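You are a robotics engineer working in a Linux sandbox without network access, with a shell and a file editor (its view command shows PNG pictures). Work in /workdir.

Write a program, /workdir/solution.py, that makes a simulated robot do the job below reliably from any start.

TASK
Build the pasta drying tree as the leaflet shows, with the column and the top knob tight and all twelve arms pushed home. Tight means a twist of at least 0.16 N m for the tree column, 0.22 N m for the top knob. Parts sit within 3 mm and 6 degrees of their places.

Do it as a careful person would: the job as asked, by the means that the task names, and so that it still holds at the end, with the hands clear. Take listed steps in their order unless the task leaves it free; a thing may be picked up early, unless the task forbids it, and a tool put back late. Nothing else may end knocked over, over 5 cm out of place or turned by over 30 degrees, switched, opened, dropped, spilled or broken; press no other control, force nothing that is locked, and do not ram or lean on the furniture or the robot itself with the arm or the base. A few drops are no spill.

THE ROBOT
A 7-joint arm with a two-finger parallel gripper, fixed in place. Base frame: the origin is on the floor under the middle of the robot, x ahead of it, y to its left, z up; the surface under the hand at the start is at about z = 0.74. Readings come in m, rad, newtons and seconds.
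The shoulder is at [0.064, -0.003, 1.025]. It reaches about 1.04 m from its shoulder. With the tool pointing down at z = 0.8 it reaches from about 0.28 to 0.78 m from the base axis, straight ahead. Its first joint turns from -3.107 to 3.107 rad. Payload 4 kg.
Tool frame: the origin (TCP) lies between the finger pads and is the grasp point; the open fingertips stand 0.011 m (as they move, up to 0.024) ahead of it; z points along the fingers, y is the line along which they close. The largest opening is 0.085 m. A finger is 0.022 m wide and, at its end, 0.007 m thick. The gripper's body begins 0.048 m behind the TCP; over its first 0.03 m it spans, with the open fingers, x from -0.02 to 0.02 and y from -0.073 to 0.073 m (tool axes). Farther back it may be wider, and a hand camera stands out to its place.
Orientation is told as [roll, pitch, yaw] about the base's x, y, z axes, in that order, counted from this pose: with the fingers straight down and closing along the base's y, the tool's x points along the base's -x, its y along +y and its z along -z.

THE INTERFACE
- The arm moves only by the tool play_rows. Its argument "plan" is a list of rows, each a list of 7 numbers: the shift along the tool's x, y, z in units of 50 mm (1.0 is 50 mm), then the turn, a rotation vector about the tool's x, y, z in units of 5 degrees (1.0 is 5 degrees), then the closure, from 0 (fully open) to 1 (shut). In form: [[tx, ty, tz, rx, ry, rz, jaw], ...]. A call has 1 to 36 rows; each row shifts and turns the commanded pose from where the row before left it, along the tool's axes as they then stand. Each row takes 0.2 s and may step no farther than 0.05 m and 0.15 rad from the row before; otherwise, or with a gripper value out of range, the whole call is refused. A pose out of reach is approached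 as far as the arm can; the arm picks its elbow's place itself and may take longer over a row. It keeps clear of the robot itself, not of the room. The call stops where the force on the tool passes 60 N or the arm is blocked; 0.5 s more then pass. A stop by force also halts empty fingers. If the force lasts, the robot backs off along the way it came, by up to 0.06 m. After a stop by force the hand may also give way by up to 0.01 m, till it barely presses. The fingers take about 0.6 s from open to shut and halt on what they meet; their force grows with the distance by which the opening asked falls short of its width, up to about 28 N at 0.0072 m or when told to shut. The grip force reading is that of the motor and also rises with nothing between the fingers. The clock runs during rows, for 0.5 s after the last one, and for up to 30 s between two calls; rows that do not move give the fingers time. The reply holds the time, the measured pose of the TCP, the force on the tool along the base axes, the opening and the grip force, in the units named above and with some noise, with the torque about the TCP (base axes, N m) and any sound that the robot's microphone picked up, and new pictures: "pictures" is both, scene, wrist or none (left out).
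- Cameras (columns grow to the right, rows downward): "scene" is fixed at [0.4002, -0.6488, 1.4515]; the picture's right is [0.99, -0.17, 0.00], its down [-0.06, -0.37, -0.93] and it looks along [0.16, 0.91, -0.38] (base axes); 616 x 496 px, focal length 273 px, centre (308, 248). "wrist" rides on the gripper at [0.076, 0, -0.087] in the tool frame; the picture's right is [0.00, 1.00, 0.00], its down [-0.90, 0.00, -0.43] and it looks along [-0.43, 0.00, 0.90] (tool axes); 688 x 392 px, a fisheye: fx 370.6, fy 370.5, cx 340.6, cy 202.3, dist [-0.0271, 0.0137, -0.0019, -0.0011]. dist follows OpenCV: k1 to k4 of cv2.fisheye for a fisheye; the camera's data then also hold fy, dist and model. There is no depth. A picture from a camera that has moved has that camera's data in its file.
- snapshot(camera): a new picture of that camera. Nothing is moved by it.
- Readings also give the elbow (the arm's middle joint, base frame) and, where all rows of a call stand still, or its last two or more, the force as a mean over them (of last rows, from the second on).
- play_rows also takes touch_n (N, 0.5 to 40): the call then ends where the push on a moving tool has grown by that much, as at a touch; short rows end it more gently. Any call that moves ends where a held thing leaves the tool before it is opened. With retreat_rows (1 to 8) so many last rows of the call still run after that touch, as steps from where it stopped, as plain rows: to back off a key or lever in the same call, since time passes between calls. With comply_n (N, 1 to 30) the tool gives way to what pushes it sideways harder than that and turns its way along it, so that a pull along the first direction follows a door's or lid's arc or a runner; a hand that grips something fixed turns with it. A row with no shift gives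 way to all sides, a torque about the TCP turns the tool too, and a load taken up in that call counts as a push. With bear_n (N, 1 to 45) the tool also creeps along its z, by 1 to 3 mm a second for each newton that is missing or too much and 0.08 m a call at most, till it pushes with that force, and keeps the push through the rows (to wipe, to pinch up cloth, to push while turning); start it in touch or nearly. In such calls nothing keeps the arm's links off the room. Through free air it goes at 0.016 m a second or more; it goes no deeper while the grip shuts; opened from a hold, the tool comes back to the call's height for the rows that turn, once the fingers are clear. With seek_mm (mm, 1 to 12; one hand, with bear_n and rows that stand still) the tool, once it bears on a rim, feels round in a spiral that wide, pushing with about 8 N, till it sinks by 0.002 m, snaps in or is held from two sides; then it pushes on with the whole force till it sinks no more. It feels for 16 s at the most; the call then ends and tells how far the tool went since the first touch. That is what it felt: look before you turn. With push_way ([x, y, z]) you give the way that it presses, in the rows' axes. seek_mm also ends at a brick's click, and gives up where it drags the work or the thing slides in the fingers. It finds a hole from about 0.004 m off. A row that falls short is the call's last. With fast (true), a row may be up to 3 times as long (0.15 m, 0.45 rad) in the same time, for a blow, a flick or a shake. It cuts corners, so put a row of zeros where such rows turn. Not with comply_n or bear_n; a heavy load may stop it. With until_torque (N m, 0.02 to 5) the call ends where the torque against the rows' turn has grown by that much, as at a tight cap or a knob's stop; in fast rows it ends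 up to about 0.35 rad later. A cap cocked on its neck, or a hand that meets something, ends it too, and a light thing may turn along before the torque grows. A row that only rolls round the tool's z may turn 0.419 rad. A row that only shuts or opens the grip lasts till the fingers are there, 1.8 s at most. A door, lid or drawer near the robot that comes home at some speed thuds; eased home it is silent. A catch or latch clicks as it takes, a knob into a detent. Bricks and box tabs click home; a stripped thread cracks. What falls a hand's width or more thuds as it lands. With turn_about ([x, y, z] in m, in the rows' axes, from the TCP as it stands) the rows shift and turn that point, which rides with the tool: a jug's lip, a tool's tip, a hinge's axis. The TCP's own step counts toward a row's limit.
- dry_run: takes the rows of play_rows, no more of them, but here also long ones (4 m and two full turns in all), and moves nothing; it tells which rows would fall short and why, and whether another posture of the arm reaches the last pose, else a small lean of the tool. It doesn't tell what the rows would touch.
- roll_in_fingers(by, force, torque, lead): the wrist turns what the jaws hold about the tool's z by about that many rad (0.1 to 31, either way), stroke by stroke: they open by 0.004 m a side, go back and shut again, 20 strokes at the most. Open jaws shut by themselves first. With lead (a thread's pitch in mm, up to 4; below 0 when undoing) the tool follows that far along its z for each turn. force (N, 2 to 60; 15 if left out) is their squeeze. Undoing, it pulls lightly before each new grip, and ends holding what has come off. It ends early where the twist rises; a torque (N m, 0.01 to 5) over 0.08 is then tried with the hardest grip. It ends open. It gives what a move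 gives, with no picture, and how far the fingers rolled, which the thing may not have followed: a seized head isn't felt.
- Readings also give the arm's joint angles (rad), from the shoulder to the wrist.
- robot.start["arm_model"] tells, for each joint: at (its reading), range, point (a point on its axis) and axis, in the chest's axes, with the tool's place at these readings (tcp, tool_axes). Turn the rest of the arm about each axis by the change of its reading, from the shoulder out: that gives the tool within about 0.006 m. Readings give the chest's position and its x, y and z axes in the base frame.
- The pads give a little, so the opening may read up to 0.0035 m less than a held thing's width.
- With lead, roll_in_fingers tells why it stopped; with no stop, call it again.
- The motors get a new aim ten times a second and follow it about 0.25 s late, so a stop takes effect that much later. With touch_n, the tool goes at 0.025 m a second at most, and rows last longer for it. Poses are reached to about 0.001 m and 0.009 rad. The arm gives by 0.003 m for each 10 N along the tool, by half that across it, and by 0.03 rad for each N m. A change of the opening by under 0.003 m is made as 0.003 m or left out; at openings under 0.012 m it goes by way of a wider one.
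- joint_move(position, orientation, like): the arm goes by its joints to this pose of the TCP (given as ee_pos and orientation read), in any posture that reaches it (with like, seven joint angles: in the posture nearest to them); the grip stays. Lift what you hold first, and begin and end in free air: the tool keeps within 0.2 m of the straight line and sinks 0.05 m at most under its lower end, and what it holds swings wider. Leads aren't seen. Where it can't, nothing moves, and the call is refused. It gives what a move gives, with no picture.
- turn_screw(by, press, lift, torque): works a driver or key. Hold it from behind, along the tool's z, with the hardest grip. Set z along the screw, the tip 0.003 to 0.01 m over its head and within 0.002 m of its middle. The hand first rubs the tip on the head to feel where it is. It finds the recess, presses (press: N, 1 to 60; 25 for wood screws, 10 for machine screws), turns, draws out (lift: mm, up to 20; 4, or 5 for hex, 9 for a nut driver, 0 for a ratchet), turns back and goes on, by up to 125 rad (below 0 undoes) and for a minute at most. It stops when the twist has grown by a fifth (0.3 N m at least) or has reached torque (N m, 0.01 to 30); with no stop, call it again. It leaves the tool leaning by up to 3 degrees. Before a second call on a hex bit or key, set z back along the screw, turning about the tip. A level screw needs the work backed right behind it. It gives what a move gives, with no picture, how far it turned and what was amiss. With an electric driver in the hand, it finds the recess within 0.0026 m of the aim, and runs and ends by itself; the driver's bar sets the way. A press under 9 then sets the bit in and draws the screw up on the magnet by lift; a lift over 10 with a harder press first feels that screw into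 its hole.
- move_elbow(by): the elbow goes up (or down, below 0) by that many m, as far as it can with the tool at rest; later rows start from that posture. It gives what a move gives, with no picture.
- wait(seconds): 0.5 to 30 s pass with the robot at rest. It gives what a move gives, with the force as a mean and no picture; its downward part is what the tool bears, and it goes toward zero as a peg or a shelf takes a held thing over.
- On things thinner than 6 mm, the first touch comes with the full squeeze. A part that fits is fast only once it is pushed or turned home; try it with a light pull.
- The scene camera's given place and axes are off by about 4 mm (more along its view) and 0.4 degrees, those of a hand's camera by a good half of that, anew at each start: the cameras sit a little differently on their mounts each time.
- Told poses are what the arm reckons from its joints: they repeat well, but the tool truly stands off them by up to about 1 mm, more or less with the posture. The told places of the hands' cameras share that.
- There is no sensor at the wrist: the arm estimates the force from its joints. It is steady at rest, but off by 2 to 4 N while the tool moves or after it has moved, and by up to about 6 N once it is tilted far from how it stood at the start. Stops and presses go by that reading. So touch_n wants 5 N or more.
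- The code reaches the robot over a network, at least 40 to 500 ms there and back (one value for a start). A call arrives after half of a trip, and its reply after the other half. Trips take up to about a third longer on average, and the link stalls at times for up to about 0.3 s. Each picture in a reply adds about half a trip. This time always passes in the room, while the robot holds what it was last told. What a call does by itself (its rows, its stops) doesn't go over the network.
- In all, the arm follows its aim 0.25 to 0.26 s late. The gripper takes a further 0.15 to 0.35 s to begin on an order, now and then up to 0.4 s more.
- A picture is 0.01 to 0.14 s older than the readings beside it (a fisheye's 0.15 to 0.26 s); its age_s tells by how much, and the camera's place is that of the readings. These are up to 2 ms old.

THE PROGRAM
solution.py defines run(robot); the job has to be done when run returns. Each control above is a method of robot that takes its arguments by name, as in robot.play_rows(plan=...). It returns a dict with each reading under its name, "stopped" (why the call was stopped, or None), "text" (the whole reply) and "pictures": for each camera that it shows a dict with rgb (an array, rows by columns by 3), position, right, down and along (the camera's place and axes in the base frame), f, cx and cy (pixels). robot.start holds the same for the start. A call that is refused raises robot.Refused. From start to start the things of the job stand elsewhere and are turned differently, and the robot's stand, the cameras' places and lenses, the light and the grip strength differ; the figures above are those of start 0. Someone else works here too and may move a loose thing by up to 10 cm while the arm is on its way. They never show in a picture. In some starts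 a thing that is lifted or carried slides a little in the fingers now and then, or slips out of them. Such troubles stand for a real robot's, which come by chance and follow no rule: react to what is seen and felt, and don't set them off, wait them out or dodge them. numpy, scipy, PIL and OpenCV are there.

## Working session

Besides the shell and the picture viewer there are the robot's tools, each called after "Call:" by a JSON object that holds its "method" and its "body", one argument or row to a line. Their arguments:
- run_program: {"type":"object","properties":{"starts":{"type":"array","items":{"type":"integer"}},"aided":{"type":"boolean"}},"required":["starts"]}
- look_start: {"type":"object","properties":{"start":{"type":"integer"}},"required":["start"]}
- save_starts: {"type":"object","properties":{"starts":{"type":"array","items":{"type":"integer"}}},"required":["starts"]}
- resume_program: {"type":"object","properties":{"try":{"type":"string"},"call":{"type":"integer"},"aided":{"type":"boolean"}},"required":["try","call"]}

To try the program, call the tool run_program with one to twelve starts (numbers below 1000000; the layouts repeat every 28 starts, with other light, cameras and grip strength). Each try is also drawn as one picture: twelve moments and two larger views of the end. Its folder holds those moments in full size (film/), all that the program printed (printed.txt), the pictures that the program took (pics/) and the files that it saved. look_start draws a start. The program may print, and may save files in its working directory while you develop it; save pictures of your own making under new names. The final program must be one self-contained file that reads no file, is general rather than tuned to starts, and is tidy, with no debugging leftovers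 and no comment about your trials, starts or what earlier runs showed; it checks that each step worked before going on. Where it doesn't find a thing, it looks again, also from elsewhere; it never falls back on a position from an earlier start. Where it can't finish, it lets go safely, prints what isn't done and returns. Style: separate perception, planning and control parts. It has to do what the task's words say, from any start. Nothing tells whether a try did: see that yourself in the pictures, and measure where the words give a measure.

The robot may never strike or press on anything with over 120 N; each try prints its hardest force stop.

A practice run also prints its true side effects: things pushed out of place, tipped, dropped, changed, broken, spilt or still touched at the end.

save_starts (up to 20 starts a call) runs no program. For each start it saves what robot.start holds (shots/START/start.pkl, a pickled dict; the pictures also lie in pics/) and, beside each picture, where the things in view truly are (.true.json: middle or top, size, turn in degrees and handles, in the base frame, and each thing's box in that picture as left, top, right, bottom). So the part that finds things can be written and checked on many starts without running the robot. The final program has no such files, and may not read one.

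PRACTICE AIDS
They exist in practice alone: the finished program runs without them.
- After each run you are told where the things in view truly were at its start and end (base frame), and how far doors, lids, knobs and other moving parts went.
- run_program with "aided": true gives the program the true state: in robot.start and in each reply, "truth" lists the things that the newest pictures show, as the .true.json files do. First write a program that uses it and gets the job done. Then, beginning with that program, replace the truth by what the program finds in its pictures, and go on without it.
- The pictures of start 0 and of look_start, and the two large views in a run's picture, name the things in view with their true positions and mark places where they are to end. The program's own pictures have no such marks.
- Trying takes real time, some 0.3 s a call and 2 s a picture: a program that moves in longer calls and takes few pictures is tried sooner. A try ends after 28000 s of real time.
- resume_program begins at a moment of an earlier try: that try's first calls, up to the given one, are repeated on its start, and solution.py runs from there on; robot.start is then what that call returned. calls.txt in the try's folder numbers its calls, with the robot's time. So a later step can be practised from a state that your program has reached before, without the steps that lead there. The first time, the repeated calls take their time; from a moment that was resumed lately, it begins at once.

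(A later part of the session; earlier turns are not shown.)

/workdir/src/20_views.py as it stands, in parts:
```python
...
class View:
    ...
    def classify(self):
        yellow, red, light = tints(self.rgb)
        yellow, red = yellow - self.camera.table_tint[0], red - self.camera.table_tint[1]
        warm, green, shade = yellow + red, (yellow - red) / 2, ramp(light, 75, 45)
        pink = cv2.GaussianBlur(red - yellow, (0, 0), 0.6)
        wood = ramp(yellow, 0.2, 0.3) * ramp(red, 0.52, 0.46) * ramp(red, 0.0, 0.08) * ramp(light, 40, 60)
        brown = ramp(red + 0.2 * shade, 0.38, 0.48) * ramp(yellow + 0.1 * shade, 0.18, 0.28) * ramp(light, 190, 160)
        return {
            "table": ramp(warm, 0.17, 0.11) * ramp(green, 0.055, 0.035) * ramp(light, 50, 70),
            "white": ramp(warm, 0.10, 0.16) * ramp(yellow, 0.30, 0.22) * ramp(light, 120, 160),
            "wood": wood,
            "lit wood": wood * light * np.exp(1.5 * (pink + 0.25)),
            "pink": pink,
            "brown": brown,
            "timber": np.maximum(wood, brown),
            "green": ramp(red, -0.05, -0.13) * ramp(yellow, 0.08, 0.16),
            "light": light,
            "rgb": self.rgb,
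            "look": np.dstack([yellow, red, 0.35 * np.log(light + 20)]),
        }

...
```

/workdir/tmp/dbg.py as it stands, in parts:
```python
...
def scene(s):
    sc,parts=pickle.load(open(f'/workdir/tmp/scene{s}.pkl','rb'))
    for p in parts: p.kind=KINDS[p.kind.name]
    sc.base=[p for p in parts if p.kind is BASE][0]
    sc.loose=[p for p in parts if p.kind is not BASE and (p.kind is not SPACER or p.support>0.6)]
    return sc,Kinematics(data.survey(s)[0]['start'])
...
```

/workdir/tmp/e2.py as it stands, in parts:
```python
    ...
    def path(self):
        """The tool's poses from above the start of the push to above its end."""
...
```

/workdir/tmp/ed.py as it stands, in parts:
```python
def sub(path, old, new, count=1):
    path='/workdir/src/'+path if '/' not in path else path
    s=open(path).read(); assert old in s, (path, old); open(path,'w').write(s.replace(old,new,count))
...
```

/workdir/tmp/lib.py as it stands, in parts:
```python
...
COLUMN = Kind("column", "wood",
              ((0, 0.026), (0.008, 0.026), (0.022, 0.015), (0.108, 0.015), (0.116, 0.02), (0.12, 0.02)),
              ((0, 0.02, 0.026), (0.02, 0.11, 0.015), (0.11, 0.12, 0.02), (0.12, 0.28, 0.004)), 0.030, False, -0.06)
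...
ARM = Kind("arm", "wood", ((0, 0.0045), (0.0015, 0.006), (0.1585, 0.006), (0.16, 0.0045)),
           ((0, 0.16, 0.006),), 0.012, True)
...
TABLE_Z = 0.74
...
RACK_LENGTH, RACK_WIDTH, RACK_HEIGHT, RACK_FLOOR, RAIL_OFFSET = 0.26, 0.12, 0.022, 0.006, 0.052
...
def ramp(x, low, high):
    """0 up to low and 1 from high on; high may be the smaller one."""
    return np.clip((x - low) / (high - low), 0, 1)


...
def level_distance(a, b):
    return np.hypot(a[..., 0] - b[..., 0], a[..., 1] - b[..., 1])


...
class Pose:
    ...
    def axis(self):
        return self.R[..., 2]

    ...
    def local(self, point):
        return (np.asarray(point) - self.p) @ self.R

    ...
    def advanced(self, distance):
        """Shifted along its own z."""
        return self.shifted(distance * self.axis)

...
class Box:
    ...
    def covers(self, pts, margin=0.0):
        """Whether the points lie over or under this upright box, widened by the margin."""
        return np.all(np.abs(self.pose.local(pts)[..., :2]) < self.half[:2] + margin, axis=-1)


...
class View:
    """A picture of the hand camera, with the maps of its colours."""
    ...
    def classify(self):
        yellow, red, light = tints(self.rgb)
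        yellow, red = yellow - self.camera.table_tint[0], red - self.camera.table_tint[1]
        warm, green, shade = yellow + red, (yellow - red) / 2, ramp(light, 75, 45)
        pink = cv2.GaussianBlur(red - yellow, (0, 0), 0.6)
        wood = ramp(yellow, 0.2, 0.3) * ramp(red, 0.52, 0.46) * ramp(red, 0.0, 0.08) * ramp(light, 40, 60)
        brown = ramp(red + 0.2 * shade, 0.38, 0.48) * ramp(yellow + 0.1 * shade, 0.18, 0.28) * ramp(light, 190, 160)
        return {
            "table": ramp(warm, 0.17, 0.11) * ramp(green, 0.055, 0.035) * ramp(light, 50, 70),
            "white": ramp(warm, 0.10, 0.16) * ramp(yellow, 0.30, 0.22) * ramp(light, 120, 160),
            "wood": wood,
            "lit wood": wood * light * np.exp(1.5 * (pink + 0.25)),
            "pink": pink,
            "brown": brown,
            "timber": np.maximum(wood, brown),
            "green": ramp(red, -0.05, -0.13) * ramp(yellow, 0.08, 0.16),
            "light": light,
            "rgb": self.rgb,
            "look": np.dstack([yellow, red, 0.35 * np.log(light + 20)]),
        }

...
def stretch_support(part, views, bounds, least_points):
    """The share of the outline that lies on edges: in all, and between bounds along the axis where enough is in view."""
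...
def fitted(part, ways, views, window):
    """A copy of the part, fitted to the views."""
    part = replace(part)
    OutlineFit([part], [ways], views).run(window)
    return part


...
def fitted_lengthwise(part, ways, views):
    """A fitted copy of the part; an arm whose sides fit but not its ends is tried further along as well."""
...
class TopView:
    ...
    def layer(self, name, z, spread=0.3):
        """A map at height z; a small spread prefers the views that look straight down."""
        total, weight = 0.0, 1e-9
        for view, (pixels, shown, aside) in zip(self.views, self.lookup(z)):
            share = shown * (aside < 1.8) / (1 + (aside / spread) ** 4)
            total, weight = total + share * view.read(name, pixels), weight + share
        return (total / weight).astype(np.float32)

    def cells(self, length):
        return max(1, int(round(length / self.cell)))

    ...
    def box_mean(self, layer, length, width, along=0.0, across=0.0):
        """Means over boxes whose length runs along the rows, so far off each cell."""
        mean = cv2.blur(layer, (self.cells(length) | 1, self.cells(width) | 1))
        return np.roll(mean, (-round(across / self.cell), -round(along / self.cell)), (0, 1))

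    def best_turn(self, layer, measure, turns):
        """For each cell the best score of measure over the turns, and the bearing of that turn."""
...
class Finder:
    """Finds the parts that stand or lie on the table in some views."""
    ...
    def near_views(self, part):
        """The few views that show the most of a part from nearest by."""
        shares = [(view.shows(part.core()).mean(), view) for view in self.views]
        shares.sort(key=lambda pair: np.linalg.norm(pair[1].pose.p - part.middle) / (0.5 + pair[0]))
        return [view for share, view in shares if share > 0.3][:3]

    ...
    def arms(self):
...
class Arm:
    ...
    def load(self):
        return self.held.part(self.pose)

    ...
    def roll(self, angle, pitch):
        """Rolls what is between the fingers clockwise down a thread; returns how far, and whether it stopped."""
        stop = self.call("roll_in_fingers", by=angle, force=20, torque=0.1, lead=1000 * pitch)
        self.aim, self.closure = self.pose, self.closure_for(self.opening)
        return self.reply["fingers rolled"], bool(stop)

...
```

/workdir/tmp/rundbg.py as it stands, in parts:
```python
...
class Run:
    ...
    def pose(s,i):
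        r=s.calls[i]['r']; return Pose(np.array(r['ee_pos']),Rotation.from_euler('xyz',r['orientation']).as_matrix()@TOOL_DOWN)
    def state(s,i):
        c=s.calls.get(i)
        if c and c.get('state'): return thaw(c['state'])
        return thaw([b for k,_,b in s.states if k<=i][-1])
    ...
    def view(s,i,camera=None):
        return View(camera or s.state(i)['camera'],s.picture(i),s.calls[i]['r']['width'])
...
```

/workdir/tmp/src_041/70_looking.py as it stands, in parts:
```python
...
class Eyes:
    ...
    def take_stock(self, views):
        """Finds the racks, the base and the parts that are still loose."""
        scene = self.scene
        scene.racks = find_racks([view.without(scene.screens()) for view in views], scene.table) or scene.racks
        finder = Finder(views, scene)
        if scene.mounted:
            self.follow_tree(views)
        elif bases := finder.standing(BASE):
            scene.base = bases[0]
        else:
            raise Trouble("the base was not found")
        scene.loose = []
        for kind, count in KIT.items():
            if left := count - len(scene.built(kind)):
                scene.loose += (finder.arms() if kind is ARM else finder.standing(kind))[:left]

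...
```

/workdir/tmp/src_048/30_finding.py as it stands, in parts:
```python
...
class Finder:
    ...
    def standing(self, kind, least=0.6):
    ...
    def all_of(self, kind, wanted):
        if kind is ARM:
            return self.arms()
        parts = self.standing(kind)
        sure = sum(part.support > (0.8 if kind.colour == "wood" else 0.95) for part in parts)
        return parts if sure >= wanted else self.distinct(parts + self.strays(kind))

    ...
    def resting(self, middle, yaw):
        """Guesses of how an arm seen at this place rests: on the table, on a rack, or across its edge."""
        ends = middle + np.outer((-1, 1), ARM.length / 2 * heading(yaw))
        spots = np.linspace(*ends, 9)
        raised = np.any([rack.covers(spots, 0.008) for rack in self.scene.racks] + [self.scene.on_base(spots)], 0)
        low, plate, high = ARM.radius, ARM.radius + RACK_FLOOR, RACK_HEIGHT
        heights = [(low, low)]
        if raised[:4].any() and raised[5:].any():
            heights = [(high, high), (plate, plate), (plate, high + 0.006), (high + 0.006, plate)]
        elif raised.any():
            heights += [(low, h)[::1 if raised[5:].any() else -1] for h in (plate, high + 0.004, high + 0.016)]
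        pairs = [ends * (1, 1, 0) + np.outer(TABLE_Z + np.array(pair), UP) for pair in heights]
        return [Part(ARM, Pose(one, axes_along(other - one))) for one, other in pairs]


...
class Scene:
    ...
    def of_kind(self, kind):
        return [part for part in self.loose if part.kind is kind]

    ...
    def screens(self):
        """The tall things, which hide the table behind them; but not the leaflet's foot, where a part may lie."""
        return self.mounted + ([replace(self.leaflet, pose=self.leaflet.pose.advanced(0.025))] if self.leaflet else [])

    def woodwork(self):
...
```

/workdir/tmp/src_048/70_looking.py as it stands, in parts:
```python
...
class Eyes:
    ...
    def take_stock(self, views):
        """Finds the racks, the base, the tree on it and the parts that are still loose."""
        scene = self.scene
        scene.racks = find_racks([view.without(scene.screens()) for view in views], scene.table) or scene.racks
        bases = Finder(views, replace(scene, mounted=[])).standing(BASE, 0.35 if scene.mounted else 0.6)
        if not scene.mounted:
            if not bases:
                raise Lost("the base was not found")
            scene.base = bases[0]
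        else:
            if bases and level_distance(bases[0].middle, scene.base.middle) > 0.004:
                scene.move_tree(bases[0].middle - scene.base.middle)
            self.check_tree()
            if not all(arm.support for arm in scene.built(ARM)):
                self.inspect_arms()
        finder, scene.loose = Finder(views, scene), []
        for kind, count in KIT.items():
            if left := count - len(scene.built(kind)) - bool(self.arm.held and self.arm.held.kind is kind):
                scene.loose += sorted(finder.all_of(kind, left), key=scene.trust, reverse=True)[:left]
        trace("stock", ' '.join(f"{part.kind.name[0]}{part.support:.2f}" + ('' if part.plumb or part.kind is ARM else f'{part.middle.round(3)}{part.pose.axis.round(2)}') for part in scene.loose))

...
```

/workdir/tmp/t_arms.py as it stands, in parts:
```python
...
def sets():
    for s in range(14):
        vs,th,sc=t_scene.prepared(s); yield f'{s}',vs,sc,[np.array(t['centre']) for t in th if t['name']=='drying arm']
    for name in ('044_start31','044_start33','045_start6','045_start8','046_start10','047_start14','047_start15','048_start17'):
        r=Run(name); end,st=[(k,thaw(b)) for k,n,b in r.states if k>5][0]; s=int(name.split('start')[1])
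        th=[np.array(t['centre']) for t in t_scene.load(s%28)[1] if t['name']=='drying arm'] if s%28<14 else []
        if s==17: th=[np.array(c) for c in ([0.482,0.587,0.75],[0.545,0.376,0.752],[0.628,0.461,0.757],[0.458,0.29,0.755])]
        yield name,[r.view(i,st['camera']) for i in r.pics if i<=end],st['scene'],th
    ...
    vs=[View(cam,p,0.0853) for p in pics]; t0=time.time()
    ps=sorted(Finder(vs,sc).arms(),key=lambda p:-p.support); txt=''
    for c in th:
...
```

```bash
cd /workdir/tmp && cat > t_a.py <<'E'
from rundbg import *
r=Run('048_start17')
tg=np.array([0.545,0.376,0.752])
cam=r.state(40)['camera']
for group in ([i for i in r.pics if 590<i<608],[i for i in r.pics if 638<i<656]):
    vs=[r.view(i,cam) for i in group]
    sc=r.state(group[-1]+8)['scene']
    F=Finder(vs,sc); orig=F.confirmed
    def conf(guesses,ways,least):
        for g in guesses:
            if level_distance(g.middle,tg)<0.07:
                nv=F.near_views(g); a=fitted(g,ways(g),nv,0.006); b=fitted_lengthwise(g,ways,nv)
                print((g.middle-tg)*1e3,'->',(a.middle-tg)*1e3,round(a.support,2),np.round(stretch_support(a,nv,(0.002,0.03,0.13,0.158),(6,16,16,16,6))[1],2),'=>',(b.middle-tg)*1e3,round(b.support,2),b.pose.axis[2].round(3),[F.views.index(v) for v in nv])
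        return orig(guesses,ways,least)
    F.confirmed=conf; print(len(vs),[rk.pose.p for rk in sc.racks]); F.arms()
    top=F.top
    def bar(lit):
        centre = top.box_mean(lit, 0.006, 0.006)
        flanks = np.maximum(np.roll(lit, top.cells(0.008), 0), np.roll(lit, -top.cells(0.008), 0))
        ridge = ramp((centre - top.box_mean(flanks, 0.006, 0.002)) / (centre + 30), 0.0, 0.14).astype(np.float32)
        beyond = sum(top.box_mean(ridge, 0.01, 0.002, along=s * (ARM.length / 2 + 0.008)) for s in (-1, 1))
        return top.box_mean(ridge, ARM.length - 0.004, 0.002) - 0.08 * beyond
    near=level_distance(top.places,tg)<0.01
    for h in (0.006,0.012,0.022):
        score,yaw=top.best_turn(top.layer('lit wood',TABLE_Z+h),bar,np.radians(np.arange(0,180,3))); print(h,score[near].max())
E
python3 t_a.py; cat t_h3.py | head -40
```

```text
9 [array([0.5405, 0.4249, 0.74  ]), array([ 0.5004, -0.2496,  0.74  ])]
0.006 0.4102504
0.012 0.41207978
0.022 0.41372898
9 [array([ 0.5004, -0.2496,  0.74  ]), array([0.5405, 0.4249, 0.74  ])]
[ 4.7391 -1.2313 10.    ] -> [ 1.2369 -4.104   8.4117] 0.65 [0.54 0.56 0.73 0.63 0.47] => [ 1.2369 -4.104   8.4117] 0.65 -0.022 [2, 3, 4]
[ 4.7391 -1.2313  0.    ] -> [ 2.8256 -1.4179  1.3738] 0.7 [0.89 0.48 0.75 0.67 0.52] => [ 2.8256 -1.4179  1.3738] 0.7 -0.016 [2, 3, 5]
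[ 4.8361 -1.6163  7.9603] -> [ 2.4545 -4.3747  4.5145] 0.57 [0.42 0.5  0.73 0.59 0.32] => [ 2.9654 -2.9603  1.7775] 0.64 0.062 [2, 3, 4]
[ 4.8361 -1.6163  8.0397] -> [ 1.4489 -3.6975  7.6424] 0.66 [0.62 0.55 0.72 0.65 0.54] => [ 1.4489 -3.6975  7.6424] 0.66 -0.051 [2, 3, 4]
[ 0.9481 12.8268 10.    ] -> [-3.3005 11.878   9.8891] 0.25 [0.17 0.59 0.75 0.21 0.  ] => [ 1.2099 -4.1399  8.5123] 0.65 -0.023 [2, 3, 4]
[ 0.9481 12.8268  0.    ] -> [ 3.541  -1.0096 -1.5806] 0.66 [0.73 0.52 0.73 0.65 0.53] => [ 3.541  -1.0096 -1.5806] 0.66 0.035 [2, 3, 4]
[ 1.0452 12.4418  7.9603] -> [-1.9806  9.4563  7.6089] 0.25 [0.11 0.6  0.74 0.23 0.  ] => [ 2.6807 -3.5822  3.1584] 0.61 0.073 [2, 3, 4]
[ 1.0452 12.4418  8.0397] -> [-2.0176  9.5237  7.7903] 0.25 [0.19 0.56 0.75 0.42 0.  ] => [ 1.2477 -4.0197  8.4946] 0.65 -0.049 [2, 3, 4]
[  2.5903 -11.2004  10.    ] -> [ 1.121  -4.5174  9.0817] 0.64 [0.51 0.56 0.73 0.63 0.47] => [ 1.121  -4.5174  9.0817] 0.64 -0.023 [2, 3, 4]
[  2.5903 -11.2004   0.    ] -> [ 3.3101 -2.1667  0.0856] 0.66 [0.64 0.52 0.73 0.65 0.54] => [ 3.4155 -1.7366 -0.5907] 0.66 0.051 [2, 3, 4]
[  2.6873 -11.5854   7.9603] -> [ 2.1475 -6.6327  7.2952] 0.56 [0.33 0.48 0.73 0.58 0.31] => [ 2.5375 -4.1799  4.1166] 0.62 0.067 [2, 3, 4]
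[  2.6873 -11.5854   8.0397] -> [ 1.4728 -3.5043  6.5601] 0.7 [0.79 0.51 0.77 0.66 0.52] => [ 1.4728 -3.5043  6.5601] 0.7 -0.063 [2, 3, 5]
[-23.3174  -4.8136  10.    ] -> [-20.3956  -8.2822   7.2491] 0.16 [0.65 0.11 0.14 0.04 0.01] => [-20.3956  -8.2822   7.2491] 0.16 0.03 [2, 3, 4]
[-23.3174  -4.8136   0.    ] -> [-25.2179  -7.5421  -1.1252] 0.15 [0.79 0.1  0.1  0.02 0.01] => [-25.2179  -7.5421  -1.1252] 0.15 0.013 [2, 3, 4]
[-23.2204  -5.1986   7.9603] -> [-23.1125  -7.8213   6.805 ] 0.15 [0.84 0.1  0.08 0.03 0.03] => [-23.1125  -7.8213   6.805 ] 0.15 0.115 [2, 3, 4]
[-23.2204  -5.1986   8.0397] -> [-19.4547 -11.8572   7.2063] 0.12 [0.2  0.1  0.15 0.05 0.01] => [-19.4547 -11.8572   7.2063] 0.12 -0.088 [2, 3, 4]
0.006 0.51720536
0.012 0.50061876
0.022 0.49560648
from t_h1 import *
import collections
runs={}
rej=[]
for name,i,t,e,tool,v,vm in data:
    r=runs.setdefault(name,Run(name)); sc=r.state(i)['scene']
    f=sitting_in_hand(e,tool,v,sc.woodwork())
    if not f:
        g=seen_in_hand(e,tool,v); print('rejected',name,i,g.support,e.pose.local(g.pose.p)*1e3,e.pose.local(g.middle)*1e3)
for slide,tip,drop in [(s,0,0) for s in (5,-5,8,-8,15,-15,40,-40)]+[(0,a,0) for a in (4,-4,8,-8,15,-15)]+[(0,0,d) for d in (6,-6)]:
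    res=[]
    for name,i,t,e,tool,v,vm in data[::2]:
        w=runs[name].state(i)['scene'].woodwork()
        ref=sitting_in_hand(e,tool,v,w)
        if not ref: continue
        g=replace(ref,pose=ref.pose.turned(tool.advanced(0.018).p,np.radians(tip)*tool.R[:,1]).advanced(slide/1e3).shifted(drop/1e3*UP))
        f=sitting_in_hand(g,tool,v,w)
        if f: d=ref.pose.local(f.pose.p)*1e3
        res.append('rej' if not f else 'good' if abs(d[2])<3 and np.hypot(d[0],d[1])<3.5 else 'BAD')
    print(slide,tip,drop,{k:res.count(k) for k in ('good','rej','BAD')})
```

```bash
cd /workdir && python3 - <<'E'
import sys; sys.path.insert(0,'tmp')
from ed import *
f='src/20_views.py'
sub(f,"np.exp(1.5 * (pink + 0.25))","np.exp(3 * (pink + 0.25))")
f='src/30_finding.py'
sub(f,'''        if raised[:4].any() and raised[5:].any():
''','''        if any(rack.covers(middle) and np.abs(rack.pose.local(ends)[:, 1]).max() < RAIL_OFFSET - low
               for rack in self.scene.racks):
            heights = [(plate, plate)]
        elif raised[:4].any() and raised[5:].any():
''')
E
./build.sh; cd tmp; python3 t_a.py; (python3 t_arms.py 0 > o0.txt & python3 t_arms.py 1 > o1.txt; wait); cat o0.txt o1.txt; head -20 t_h1.py
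```

```text
9 [array([0.5405, 0.4249, 0.74  ]), array([ 0.5004, -0.2496,  0.74  ])]
[ 6.7388 -1.2611  0.    ] -> [ 3.6447 -1.0146  0.1858] 0.7 [0.92 0.63 0.7  0.71 0.66] => [ 3.6447 -1.0146  0.1858] 0.7 -0.009 [2, 3, 4]
[-6.2462 66.94    0.    ] -> [-11.7179  65.0141  -0.8797] 0.25 [0.27 0.72 0.38 0.   0.  ] => [ 3.2603 -0.4571  0.9659] 0.68 -0.024 [2, 4, 1]
[ 0.7097 -3.1715  0.    ] -> [ 3.417  -1.2378  0.7793] 0.7 [0.93 0.63 0.7  0.71 0.65] => [ 3.417  -1.2378  0.7793] 0.7 -0.011 [2, 3, 4]
0.006 0.7300618
0.012 0.74488527
0.022 0.74451286
9 [array([ 0.5004, -0.2496,  0.74  ]), array([0.5405, 0.4249, 0.74  ])]
[ 4.7391 -1.2313  0.    ] -> [ 2.8256 -1.4179  1.3738] 0.7 [0.89 0.48 0.75 0.67 0.52] => [ 2.8256 -1.4179  1.3738] 0.7 -0.016 [2, 3, 5]
[-19.3179  -4.8732   0.    ] -> [-18.5557  -6.0603  -0.6631] 0.17 [0.79 0.1  0.14 0.04 0.01] => [-18.5557  -6.0603  -0.6631] 0.17 0.001 [2, 3, 4]
[ 2.6201 -9.2006  0.    ] -> [ 3.3339 -2.0904 -0.052 ] 0.66 [0.65 0.52 0.73 0.65 0.54] => [ 3.4333 -1.6895 -0.6704] 0.66 0.05 [2, 3, 4]
[-23.3174  -4.8136   0.    ] -> [-25.2179  -7.5421  -1.1252] 0.15 [0.79 0.1  0.1  0.02 0.01] => [-25.2179  -7.5421  -1.1252] 0.15 0.013 [2, 3, 4]
[-8.4546 52.9713  0.    ] -> [-10.708   54.1195   0.3847] 0.25 [0.13 0.73 0.59 0.   0.01] => [-7.4472 38.9284  1.1736] 0.25 -0.029 [2, 3, 4]
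0.006 0.79957247
0.012 0.7891756
0.022 0.7926645
0 12s 12 94 93 92 90 84 |   MISS[0.196 0.773 0.746][2. 0. 6.] MISS[0.435 0.631 0.746][1. 1. 6.]
2 6s 12 96 93 91 91 86 |   MISS[0.622 0.221 0.746][4. 1. 6.]
4 11s 13 95 94 91 91 89 | 50 
6 9s 12 96 96 96 89 87 |  
8 11s 13 83 78 78 76 74 | 47 
10 8s 12 91 86 81 78 77 |  
12 11s 12 91 87 82 77 74 |  
044_start31 10s 12 91 91 90 87 63 |  
045_start6 10s 12 97 95 92 89 82 |  
046_start10 9s 12 96 94 93 92 89 |  
047_start15 7s 12 94 93 91 89 77 |  
rms on racks [1.886  1.3392 1.3153] 40
1 10s 12 92 91 91 90 89 |  
3 11s 12 92 92 92 91 82 |  
5 7s 12 95 95 94 89 81 |  
7 7s 12 97 91 89 87 86 |  
9 6s 12 97 96 95 94 94 |  
11 11s 13 84 77 76 76 73 | 49 
13 9s 12 84 81 80 76 76 |  
044_start33 8s 12 93 91 89 83 68 |  
045_start8 11s 12 95 90 89 89 89 |  
047_start14 8s 12 99 98 95 95 89 |  
048_start17 8s 11 95 93 89 74 |  
rms on racks [2.1345 1.8457 0.7077] 43
import sys,re; sys.path.insert(0,'/workdir/tmp')
from rundbg import *
lib.trace=lambda *a:None
rows=pickle.load(open('/workdir/tmp/held.pkl','rb')); runs={}; data=[]
def timber(sc): return [p for p in sc.mounted+sc.loose if p.kind.colour=='wood']+[Box(r.pose,r.half+RACK_HEIGHT*UP) for r in sc.racks]
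def ends(part,v):
    e=find_edges(part,v,0)
    if e is None: return [np.nan]*3
    s=np.digitize(part.pose.local(e.points)[:,2],(0.002,0.158))
    return [e.hits[s==i].mean() if np.sum(s==i)>=6 else np.nan for i in range(3)]
def h0(e,tool,v,hs=0.0008,ts=0.02,ss=0.002):
    across=tool.R[:,1]; pads=tool.advanced(0.018).p; up=np.cross(across,e.pose.axis)
    return fitted(e,hinged(e,pads,[0.001*across,ss*e.pose.axis,hs*up],[ts*across,0.005*up]),[v],0.005)
for name,i,t,l,press in rows:
    if name<'042' or name=='042_start5' and i in(354,390,308) and False: continue
    r=runs.setdefault(name,Run(name)); st=r.state(i); tool=r.pose(i); e=st['held'].part(tool); v=r.view(i)
    data.append((name,i,t,e,tool,v,v.without(timber(st['scene']))))
if __name__=='__main__':
  for hs in (0.0008,0.0015):
    err=[]
```

```bash
cd /workdir/tmp && cat > t_b.py <<'E'
from t_arms import *
for n,pics,cam,sc,th in pickle.load(open(f,'rb')):
    if n!='048_start17': continue
    vs=[View(cam,p,0.0853) for p in pics]
    F=Finder(vs,sc); orig=F.confirmed; tg=np.array([0.672,0.19,0.746])
    def conf(guesses,ways,least):
        print(len(guesses))
        for g in guesses:
            if level_distance(g.middle,tg)<0.05:
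                nv=F.near_views(g); a=fitted(g,ways(g),nv,0.006); b=fitted_lengthwise(g,ways,nv)
                print(n,(g.middle-tg)*1e3,'->',(a.middle-tg)*1e3,round(a.support,2),np.round(stretch_support(a,nv,(0.002,0.03,0.13,0.158),(6,16,16,16,6))[1],2),'=>',(b.middle-tg)*1e3,round(b.support,2),[F.views.index(v) for v in nv])
        return orig(guesses,ways,least)
    F.confirmed=conf
    for p in F.arms(): print(p.middle,p.support)
E
python3 t_b.py
```

```text
81
048_start17 [ 0.983  -1.0886  0.    ] -> [-1.6907 -1.3274  2.864 ] 0.25 [1.   0.99 1.   0.61 0.  ] => [-1.6907 -1.3274  2.864 ] 0.25 [13, 11, 14]
048_start17 [  4.5057 -33.1447   0.    ] -> [  1.4099 -31.1438   2.7638] 0.25 [0.   0.   0.98 1.   0.38] => [-2.093  -1.3845  3.3273] 0.25 [13, 11, 14]
[ 0.4051 -0.4145  0.746 ] 0.9802714515973694
[ 0.3172 -0.2528  0.7482] 0.9983245951312042
[0.2591 0.364  0.746 ] 0.9934680403422699
[ 0.3928 -0.067   0.746 ] 0.9935703644195157
[ 0.6378 -0.0954  0.746 ] 0.9688913292305684
[0.4589 0.2888 0.7551] 0.9786698782426513
[0.6319 0.4604 0.7572] 0.9545419472789949
[0.4844 0.5872 0.7512] 0.9463866389757247
[ 0.5374 -0.2109  0.762 ] 0.9268787605333192
[ 0.5063 -0.3138  0.762 ] 0.8867228682267835
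[0.5467 0.3756 0.752 ] 0.7354170601024292
```

```bash
cd /workdir && python3 - <<'E'
import sys; sys.path.insert(0,'tmp')
from ed import *
f='src/30_finding.py'
sub(f,'''        return self.mounted + ([replace(self.leaflet, pose=self.leaflet.pose.advanced(0.025))] if self.leaflet else [])
''','''        board = [replace(self.leaflet, pose=self.leaflet.pose.advanced(0.025))] if self.leaflet else []
        return self.mounted + self.of_kind(COLUMN) + board
''')
f='src/70_looking.py'
sub(f,'''        finder, scene.loose = Finder(views, scene), []
''','''        scene.loose = []
''')
sub(f,'''sorted(finder.all_of(kind, left), key=scene.trust, reverse=True)[:left]''','''sorted(Finder(views, scene).all_of(kind, left), key=scene.trust, reverse=True)[:left]''')
sub('tmp/t_arms.py',"    ps=sorted(Finder(vs,sc).arms()","    sc.loose=Finder(vs,sc).standing(COLUMN)[:1]\n    ps=sorted(Finder(vs,sc).arms()")
E
./build.sh; cd tmp; (python3 t_arms.py 0 > o0.txt & python3 t_arms.py 1 > o1.txt; wait); cat o0.txt o1.txt; python3 t_h3.py
```

```text
0 11s 12 94 93 92 90 84 |   MISS[0.196 0.773 0.746][2. 0. 6.] MISS[0.435 0.631 0.746][1. 1. 6.]
2 6s 12 96 93 91 91 86 |  
4 11s 13 95 94 91 91 89 | 50 
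6 10s 12 96 96 96 89 87 |  
8 10s 13 83 78 78 76 74 | 47 
10 9s 12 91 86 81 77 74 |  
12 11s 12 91 87 82 77 76 |  
044_start31 11s 12 91 91 90 87 63 |  
045_start6 9s 12 97 95 92 89 82 |  
046_start10 9s 12 96 94 93 92 89 |  
047_start15 8s 12 94 93 91 89 77 |  
rms on racks [1.886  1.3398 1.3153] 40
1 12s 12 92 91 91 90 89 |  
3 12s 12 92 92 92 91 82 |  
5 8s 12 96 95 95 93 81 |  
7 7s 12 97 91 89 87 86 |  
9 6s 12 97 96 95 94 94 |  
11 10s 13 86 84 76 76 73 | 49  MISS[0.443 0.652 0.746][ 1. -3.  6.]
13 11s 12 84 81 80 76 76 |  
044_start33 8s 12 94 93 91 89 83 |  
045_start8 12s 12 95 92 92 90 89 |  
047_start14 10s 12 99 98 95 95 89 |  
048_start17 9s 12 97 95 93 89 75 |  
rms on racks [2.1248 1.8538 0.7138] 43
rejected 047_start15 405 0.9258038809934424 [ -2.4845   0.3294 -75.5372] [-2.3366  0.2684  4.4627]
5 0 0 {'good': 37, 'rej': 3, 'BAD': 0}
-5 0 0 {'good': 34, 'rej': 0, 'BAD': 6}
8 0 0 {'good': 0, 'rej': 29, 'BAD': 11}
-8 0 0 {'good': 1, 'rej': 24, 'BAD': 15}
15 0 0 {'good': 0, 'rej': 35, 'BAD': 5}
-15 0 0 {'good': 0, 'rej': 30, 'BAD': 10}
40 0 0 {'good': 0, 'rej': 39, 'BAD': 1}
-40 0 0 {'good': 0, 'rej': 39, 'BAD': 1}
0 4 0 {'good': 30, 'rej': 8, 'BAD': 2}
0 -4 0 {'good': 31, 'rej': 7, 'BAD': 2}
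0 8 0 {'good': 0, 'rej': 36, 'BAD': 4}
0 -8 0 {'good': 0, 'rej': 35, 'BAD': 5}
0 15 0 {'good': 0, 'rej': 37, 'BAD': 3}
0 -15 0 {'good': 0, 'rej': 35, 'BAD': 5}
0 0 6 {'good': 36, 'rej': 2, 'BAD': 2}
0 0 -6 {'good': 30, 'rej': 9, 'BAD': 1}
```

```bash
cd /workdir && cat src/50_grasps.py
```

```text
# ======================================================================================
# Planning: grasps
# ======================================================================================

def grasp(kind, lean, out, level, camera_high=False):
    """The tool's pose in a part's frame, with the wrist leaning from the part's z towards its x.

    The middle of the fingertips stands at x = out and z = level.
    """
    axes = tool_axes(0.0, lean) @ about(2, np.pi * camera_high)
    return holding(fingertip_reach(kind.grip_width) * UP, (out, 0, level), axes)


def arm_grasps():
    """Grasps across an arm; the best are near its middle and let the hand camera see its tip."""
    for tilt, level, bite, high in itertools.product(
            (-0.6, -0.45, -0.3, -0.2, -0.1, 0.0, 0.15, 0.3, 0.45, 0.6), (0.08, 0.095, 0.11, 0.125, 0.145),
            (0.0045, 0.009), (True, False)):
        pose = grasp(ARM, np.pi / 2 + tilt, PAD_WIDTH / 2 * abs(np.sin(tilt)) - bite, level, high)
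        to_tip = pose.inverse().p - CAMERA_PLACE
        blind = not 0 < np.arctan2(-to_tip[0], to_tip[2]) < CAMERA_REACH
        yield pose, 0.8 * abs(tilt + 0.2) + 4 * (level - 0.08) + 0.5 * blind + 0.1 * (not high) + 0.05 * (bite < 0.005)


def column_grasps():
    for lean, level in itertools.product((0.7, 0.85, 1.05, 1.3), (0.055, 0.07)):
        yield grasp(COLUMN, lean, -0.009, level), 0.3 * abs(lean - 0.85) + 3 * abs(level - 0.07)


def knob_grasps():
    for lean, high in itertools.product((0.0, 0.25, 0.5, 0.8, 1.1), (False, True)):
        level = KNOB_CENTRE - 0.012 * np.cos(lean) + 0.003 * np.sin(lean)
        yield grasp(KNOB, lean, -0.008 * np.sin(lean), level, high), 0.5 * lean + 0.05 * high


def ring_grasps(kind):
    """Grasps of a hub or spacer; leaning ones keep the gripper's body off the rod."""
    for lean, depth, high in itertools.product((0.0, 0.35, 0.65, 0.8, 0.95), (0.009, 0.004), (False, True)):
        pose = grasp(kind, lean, -depth * np.sin(lean), 0.004 + PAD_WIDTH / 2 * np.sin(lean), high)
        yield pose, 0.5 * abs(lean - 0.8) + 0.1 * (depth < 0.005) + 0.3 * high


@functools.cache
def grasp_choices(kind):
    """A stack of grasps for this kind of part, and how much each is disliked."""
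    makers = {ARM: arm_grasps, COLUMN: column_grasps, KNOB: knob_grasps}
    poses, costs = zip(*(makers[kind]() if kind in makers else ring_grasps(kind)))
    grasps, body = stack(poses), body_spheres(kind.grip_width)
    free = clearance(carried(grasps, body), body[:, 3], [Part(kind, upright(np.zeros(3)))]) > 0.002
    return grasps[free], np.array(costs)[free]


def open_width(kind, swivel=0.0):
    """The opening with which the fingers come up to a part, which may lie askew between them."""
    return kind.grip_width + (0.014 if kind is ARM else 0.022) + 0.03 * abs(swivel)


def swivelled(tools, angle):
    """The tool poses turned about the vertical through the shut fingertips."""
    turn, tip = about(2, angle), fingertip_reach(ARM.grip_width) * tools.axis
    return Pose(tools.p + tip - tip @ turn.T, turn @ tools.R)


def turned_frames(pose, rolls):
    """The pose turned about its z: all round if it stands, else by the rolls from x up."""
    if abs(pose.axis[2]) > 0.7:
        return pose @ spin(np.radians(np.arange(0, 360, 15)))
    return Pose(pose.p, axes_along(pose.axis)) @ spin(np.pi + np.array(rolls))


@dataclass
class Target:
    """A place for a part: its pose there, and the straight way in as the shift back out."""
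    pose: Pose
    way_out: np.ndarray
    keyed: bool = False     # only quarter turns about its z are alike


@dataclass
class Pick:
    part: Part
    frame: Pose             # the part's pose once it is held, turned or reversed so that the grasp applies
    grasp: Pose
    opening: float
    score: float

    @property
    def tool(self):
        return self.frame @ self.grasp

    def spun(self, turn):
        """The same pick with the part's frame turned about its z."""
        return replace(self, frame=self.frame @ spin(turn), grasp=spin(-turn) @ self.grasp)


@dataclass
class Held:
    """A part in the hand, with the tool's pose in its frame."""
    kind: Kind
    grasp: Pose

    def part(self, tool):
        return Part(self.kind, tool @ self.grasp.inverse())

    def spheres(self):
        return self.part(upright(np.zeros(3))).spheres()


class GraspPlanner:
    """Rates tool poses: an ease of 1 is comfortable, one of 0 or less is not possible."""

    BACK_OFF, LIFT, RETREAT, GOOD_PICK = 0.08, 0.06, 0.05, 1.3
    PICK_ROLLS = (0, -0.1, 0.1, -0.2, 0.2, -0.4, 0.4)
    PLACE_ROLLS = (0, -0.25, 0.25, -0.5, 0.5, -0.8, 0.8)
    SWIVELS = (-0.3, 0.3, -0.6, 0.6)

    def __init__(self, kinematics, scene):
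        self.kin, self.scene = kinematics, scene

    def ease(self, stations, without=()):
        """The least ease over the stations, which are pairs of a stack of poses and an opening."""
        shape = stations[0][0].p.shape[:-1]
        flat = [Pose(poses.p.reshape(-1, 3), np.broadcast_to(poses.R, shape + (3, 3)).reshape(-1, 3, 3))
                for poses, _ in stations]
        postures = [self.kin.inverse(poses) for poses in flat]
        ease = np.minimum(1, np.min([self.kin.margin(q) for q in postures], 0) / 0.25)
        ease[np.ptp([q[:, 5] for q in postures], axis=0) > np.pi] = -1
        grounds, uprights = self.scene.grounds(), self.scene.uprights(*without)
        for poses, q, (_, opening) in zip(flat, postures, stations):
            alive = np.flatnonzero(ease > 0)
            if len(alive):
                fingers = finger_spheres(opening)
                pts = carried(poses[alive], fingers)
                ease[alive] = np.min([
                    ease[alive],
                    (clearance(pts, fingers[:, 3], grounds) - 0.0005) / 0.001,
                    (clearance(pts, fingers[:, 3], uprights) - 0.001) / 0.005,
                    (self.kin.gaps(q[alive], body_spheres(opening), grounds + uprights) - 0.003) / 0.012], 0)
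        return ease.reshape(shape)

    def pick_ease(self, part, poses, swivel=0.0):
        wide, shut = open_width(part.kind, swivel), part.kind.grip_width
        return self.ease([(poses, shut), (poses, wide), (poses.advanced(-0.03), wide),
                          (poses.advanced(-self.BACK_OFF), wide), (poses.shifted(self.LIFT * UP), shut)], [part])

    def place_ease(self, kind, target, poses):
        wide, shut = open_width(kind), kind.grip_width
        ease = self.ease([(poses, wide), (poses.shifted(target.way_out), shut),
                          (poses.shifted(target.way_out / 2), shut), (poses.advanced(-self.RETREAT), wide)])
        spheres = Part(kind, target.pose.shifted(target.way_out)).spheres()
        room = clearance(spheres[None, :, :3], spheres[:, 3], self.scene.fixtures())[0]
        return np.minimum(ease, (room - 0.003) / 0.02)

    def placing_table(self, kind, targets, among=slice(None)):
        """For each grasp the ease of the best target; a keyed part may turn out to have any yaw."""
        grasps, best = grasp_choices(kind)[0][among], []
        for target in targets:
            ease = self.place_ease(kind, target, turned_frames(target.pose, self.PLACE_ROLLS)[None] @ grasps[:, None])
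            best.append(ease.reshape(len(ease), 4, -1).max(1).min(1) if target.keyed else ease.max(1))
        return np.max(best, 0)

    @staticmethod
    def pick_frames(part, rolls):
        """All the poses of a loose part that are alike."""
        ends = [part.pose] + ([part.reversed()] if part.kind.reversible and not part.standing else [])
        return stack([frame for end in ends for frame in turned_frames(end, rolls)])

    def best_pick(self, part, placing, posture):
        """The best pick of the part, given the ease of placing it with each grasp; or None.

        An arm that cannot be taken as it lies is taken askew, so that the closing fingers swivel it.
        """
        if placing.max() <= 0:
            return None
        pick = self.swivelling_pick(part, placing, posture, 0.0)
        if pick or part.kind is not ARM:
            return pick
        picks = [self.swivelling_pick(part, placing, posture, swivel) for swivel in self.SWIVELS]
        return max(filter(None, picks), key=lambda pick: pick.score, default=None)

    def swivelling_pick(self, part, placing, posture, swivel):
        useful = np.flatnonzero(placing > 0)
        grasps, costs = (values[useful, None] for values in grasp_choices(part.kind))
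        straight = self.pick_frames(part, self.PICK_ROLLS)[None] @ grasps
        poses = swivelled(straight, swivel)
        ease, later, roll = self.pick_ease(part, poses, swivel), placing[useful, None], self.kin.inverse(poses)[..., 5]
        for angle in (swivel / 2, swivel) if swivel else ():
            ease[self.room(part, swivelled(straight, angle) @ grasps.inverse()) < 0] = -1
        score = np.minimum(ease, later) + 0.3 * (ease + later) - costs - 1.5 * abs(swivel)
        score -= 0.01 * np.abs(roll - posture[5]) + 0.5 * np.abs(poses.R[..., 2, 1])
        best = np.unravel_index(np.argmax(np.where(ease > 0, score, -np.inf)), score.shape)
        if ease[best] <= 0:
            return None
        hold = grasps[best[0], 0]
        return Pick(part, poses[best] @ hold.inverse(), hold, open_width(part.kind, swivel), float(score[best]))

    def room(self, part, frames):
        """How much room the loose part would have in these poses."""
        spheres = Part(part.kind, upright(np.zeros(3))).spheres()
        pts = carried(frames, spheres).reshape(-1, len(spheres), 3) + 0.002 * UP
        room = clearance(pts, spheres[:, 3], self.scene.obstacles(part)[1:] + [self.scene.near_edge()])
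        return room.reshape(frames.p.shape[:-1])

    def any_pick(self, part):
        """The best pick of the part, whatever is to be done with it; or None."""
        return self.best_pick(part, np.ones(len(grasp_choices(part.kind)[1])), np.zeros(6))

    def cornered(self, part):
        """Whether the part could not be picked up even if all other loose parts were gone."""
        return GraspPlanner(self.kin, replace(self.scene, loose=[])).any_pick(part) is None

    def next_pick(self, kind, placing, posture):
        """The pick to do next: an easy one of a part that was seen well; the tree's surroundings first."""
        def appeal(part):
            from_tree = level_distance(part.middle, self.scene.base.middle)
            return 2 * min(self.scene.trust(part), 0.6) - 3 * min(from_tree, 0.36) - 3 * self.covered(part)

        best, best_merit = None, -np.inf
        for part in sorted(self.scene.of_kind(kind), key=appeal, reverse=True):
            if appeal(part) + self.GOOD_PICK <= best_merit:
                break
            pick = self.best_pick(part, placing, posture)
            if pick and (merit := appeal(part) + min(pick.score, self.GOOD_PICK)) > best_merit:
                best, best_merit = pick, merit
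        return best

    def covered(self, part):
        """Whether another loose part lies across this one."""
        spheres = part.spheres()
        others = [other for other in self.scene.loose if other is not part and other.middle[2] > part.middle[2]]
        return clearance(spheres[None, :, :3] + 0.012 * UP, spheres[:, 3], others)[0] < -0.003

    def placings(self, held, targets, posture):
        """Pairs of a target and the pose in which the held part can be brought there, best first."""
        options = []
        for target in targets:
            quarters = target.pose @ spin(np.arange(4) * np.pi / 2)
            frames = quarters if target.keyed else turned_frames(target.pose, self.PLACE_ROLLS)
            poses = frames @ held.grasp
            ease = self.place_ease(held.kind, target, poses)
            score = ease - 0.02 * np.abs(self.kin.inverse(poses)[:, 5] - posture[5]) - 0.6 * (1 + poses.axis[:, 2])
            options += [(score[i], target, frames[i]) for i in np.flatnonzero(ease > 0)]
        return [option[1:] for option in sorted(options, key=lambda option: -option[0])]

    def mounted_grip(self, part, grasps, costs, posture, turn=0.0):
        """The best frame and grasp for taking hold of a mounted part and turning it by this angle."""
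        frames, holds = turned_frames(part.pose, self.PLACE_ROLLS)[None], grasps[:, None]
        stations = [((frames @ spin(angle) @ holds).advanced(back), open_width(part.kind))
                    for angle in {0.0, turn / 2, turn} for back in (0, -self.RETREAT)]
        ease, poses = self.ease(stations, [part]), frames @ holds
        score = ease - 0.03 * np.abs(self.kin.inverse(poses)[..., 5] - posture[5]) - np.array(costs)[:, None]
        score -= 0.0 if part.standing else 0.5 * np.abs(self.PLACE_ROLLS)
        hold, frame = np.unravel_index(np.argmax(np.where(ease > 0, score, -np.inf)), ease.shape)
        if ease[hold, frame] <= 0:
            raise NoWay(f"there is no room to take hold of the {part.kind.name}")
        return frames[0, frame], grasps[hold]

    def free_places(self, kind, near, on_side=False):
        """Targets a little above the bare table for putting a part aside, the nearest to a point first."""
        table, options = self.scene.table, []
        grid = np.meshgrid(*(np.arange(0.06 - h, h - 0.05, 0.03) for h in table.half[:2]), [SET_DOWN_GAP])
        spots = table.pose.world(np.stack(grid, -1).reshape(-1, 3))
        spots = spots[np.abs(self.kin.range_of(spots) - 0.5) < 0.2]
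        obstacles = self.scene.uprights() + self.scene.racks + [self.scene.near_edge()]
        rests = [Part(kind, upright(np.zeros(3)))]
        if on_side or kind is ARM:
            rests = [lying(kind, np.zeros(3), yaw) for yaw in np.arange(8) * np.pi / 4]
        for rest in rests:
            spheres = rest.spheres()
            pts = spots[:, None] + spheres[:, :3]
            room = np.minimum(clearance(pts, spheres[:, 3], obstacles), self.scene.base.distance(pts).min(1) - 0.1)
            options += [(level_distance(spot, near) - 12 * gap, Target(rest.pose.shifted(spot), self.LIFT * UP))
                        for spot, gap in zip(spots[room > 0.015], room[room > 0.015])]
        options.sort(key=lambda option: option[0])
        return [target for _, target in options[:30:3] + options[30::max(1, len(options) // 20)]]

    def best_viewpoints(self, poses, costs, spheres, posture):
        """Those of the poses at which there is room for the hand with these spheres, best first."""
        q = self.kin.inverse(poses)
        gaps = self.kin.gaps(q, spheres, self.scene.obstacles())
        ease = np.minimum(self.kin.margin(q) / 0.15, (gaps - 0.012) / 0.02)
        order = np.argsort(costs - np.minimum(ease, 1) + 0.03 * np.abs(q[:, 5] - posture[5]))
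        return [poses[i] for i in order if ease[i] > 0]

    def first_hub_yaw(self):
        """The yaw of the bottom hub at which the hardest of the twelve arms is easiest to fit."""
        costs = grasp_choices(ARM)[1]
        among = np.flatnonzero(costs < 1.3)[::2]

        def quality(hole):
            ease = self.placing_table(ARM, [hole_target(hole)], among)
            return np.max(np.where(ease > 0, ease - costs[among], -3))

        def merit(yaw):
            seats = [upright(self.scene.on_axis(stack_height(i)), yaw + i * HUB_STAGGER) for i in range(3)]
            qualities = [quality(hole) for seat in seats for hole in hole_poses(seat)]
            return min(qualities) + np.mean(qualities)

        return max(np.radians(np.arange(0, 90, 10)), key=merit)


@dataclass
class Push:
    """The fingertips meet a part at this point and go on this way by the length."""
    point: np.ndarray
    way: np.ndarray
    length: float

    def outcome(self, part, share=1.0):
        return replace(part, pose=part.pose.shifted(share * self.length * self.way))


class ShovePlanner:
    """Plans how the shut fingers push a part over the ground, out of a corner or into reach."""

    RUN_UP, LIFT = 0.007, 0.05

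    def __init__(self, planner, part):
        self.planner, self.part = planner, part
        marks = np.arange(-0.006, 0.0061, 0.001)
        nudges = np.array(list(itertools.product(marks, marks, [0.0])))
        room = np.minimum(planner.room(part, stack([part.pose.shifted(nudge) for nudge in nudges])), 0)
        best = np.argmax(room - 0.2 * np.linalg.norm(nudges, axis=1))
        self.nudge, self.least_room = nudges[best], room[best] - 0.001

    def pushes(self):
        """Pushes on the side of the part and, if it lies, longer ones on its ends."""
        part, kind = self.part, self.part.kind
        for eighth in range(0, 8, 1 if part.standing else 2):
            way = heading(bearing(part.pose.R[:, 0 if part.standing else 2]) + eighth * np.pi / 4)
            on_end = not part.standing and eighth % 4 == 0
            reach = kind.length / 2 * part.pose.axis * (1 - eighth / 2) if on_end else kind.radius * way
            for length in (0.03, 0.06, 0.09, 0.12, 0.16, 0.21)[:None if on_end else 3]:
                yield Push(part.middle - reach, way, length)

    def passable(self, push):
        """Whether the part gets no deeper into anything; nudge takes it out of what it leans on."""
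        poses = stack([push.outcome(self.part, share).pose.shifted(self.nudge) for share in np.linspace(0.1, 1, 10)])
        return self.planner.room(self.part, poses).min() > self.least_room

    def worth(self, push):
        """How easy the part is to pick up afterwards, less the length of the push."""
        scene, moved = self.planner.scene, push.outcome(self.part)
        after = replace(scene, loose=[part for part in scene.loose if part is not self.part])
        pick = GraspPlanner(self.planner.kin, after).any_pick(moved)
        return (min(pick.score, 0.8) if pick else -3 * self.planner.kin.range_of(moved.middle)) - 2 * push.length

    def touching(self, push):
        """Tool poses in which the shut fingertips touch the part, and their costs; flat and centred is best."""
        part, point, way, poses, costs = self.part, push.point, push.way, [], []
        fingers, side = finger_spheres(0.0), np.cross(UP, way)
        ground = part.pose.p[2] if part.standing else max(TABLE_Z, point[2] - part.kind.radius)
        for lean, eighth, quarter in itertools.product((0.0, 0.25, 0.5, 0.8, 1.1), range(2, 7), range(4)):
            R = tool_axes(bearing(way) + eighth * np.pi / 4, lean) @ about(2, quarter * np.pi / 2)
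            pts = fingers[:, :3] @ R.T
            tip = pts[pts[:, 2] < pts[:, 2].min() + 0.006]
            place = at_height(point - ((tip @ way).max() + 0.0035) * way, ground + 0.006 - tip[:, 2].min())
            left, right = (tip @ side).max() + 0.001, (tip @ side).min() - 0.001
            poses += [Pose(place - aside * side, R) for aside in ((left + right) / 2, left, right)]
            costs += [0.1 * lean + 0.8 * (eighth % 2) + edge for edge in (0.0, 0.4, 0.4)]
        return stack(poses), np.array(costs)

    def plan(self):
        """The best push, and the tool's poses above its start, at its start, at the touch and at its end."""
        for push in sorted(filter(self.passable, self.pushes()), key=self.worth, reverse=True):
            onward = np.outer([self.RUN_UP + 0.003, *[push.length / 4] * 4, -0.004], push.way)
            steps = np.cumsum([self.LIFT * UP - self.RUN_UP * push.way, -self.LIFT * UP, *onward, self.LIFT * UP], 0)
            poses, costs = self.touching(push)
            ease = self.planner.ease([(poses.shifted(self.nudge + step), 0.0) for step in steps], [self.part])
            if ease.max() > 0:
                best = poses[np.argmax(np.where(ease > 0, ease - costs, -np.inf))]
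                return push, [best.shifted(step) for step in steps[[0, 1, 2, 6]]]
        raise Lost(f"the {self.part.kind.name} lies where it can neither be picked up nor pushed away")


def hole_target(hole):
    return Target(hole, 0.03 * hole.axis)


def aimed_at(point, side, slant, distance, down, across=0.0):
    """The tool pose whose camera sees the point from this side, so far off the vertical and from so far.

    The line of sight lies by the angles down and across off the tool's z.
    """
    ray = about(1, -down) @ about(0, -across) @ UP
    lean = np.arccos(min(np.cos(slant) / np.cos(across), 0.9999)) - down
    return holding(CAMERA_PLACE + distance * ray, point, tool_axes(side - bearing(-tool_axes(0.0, lean) @ ray), lean))


def search_offsets(first, second, count):
    """Shifts by whole multiples of two steps, from the middle outwards."""
    cells = sorted(itertools.product(range(-3, 4), repeat=2), key=lambda cell: (np.hypot(cell[0], 1.2 * cell[1]), cell))
    return [a * first + b * second for a, b in cells[:count]]
```

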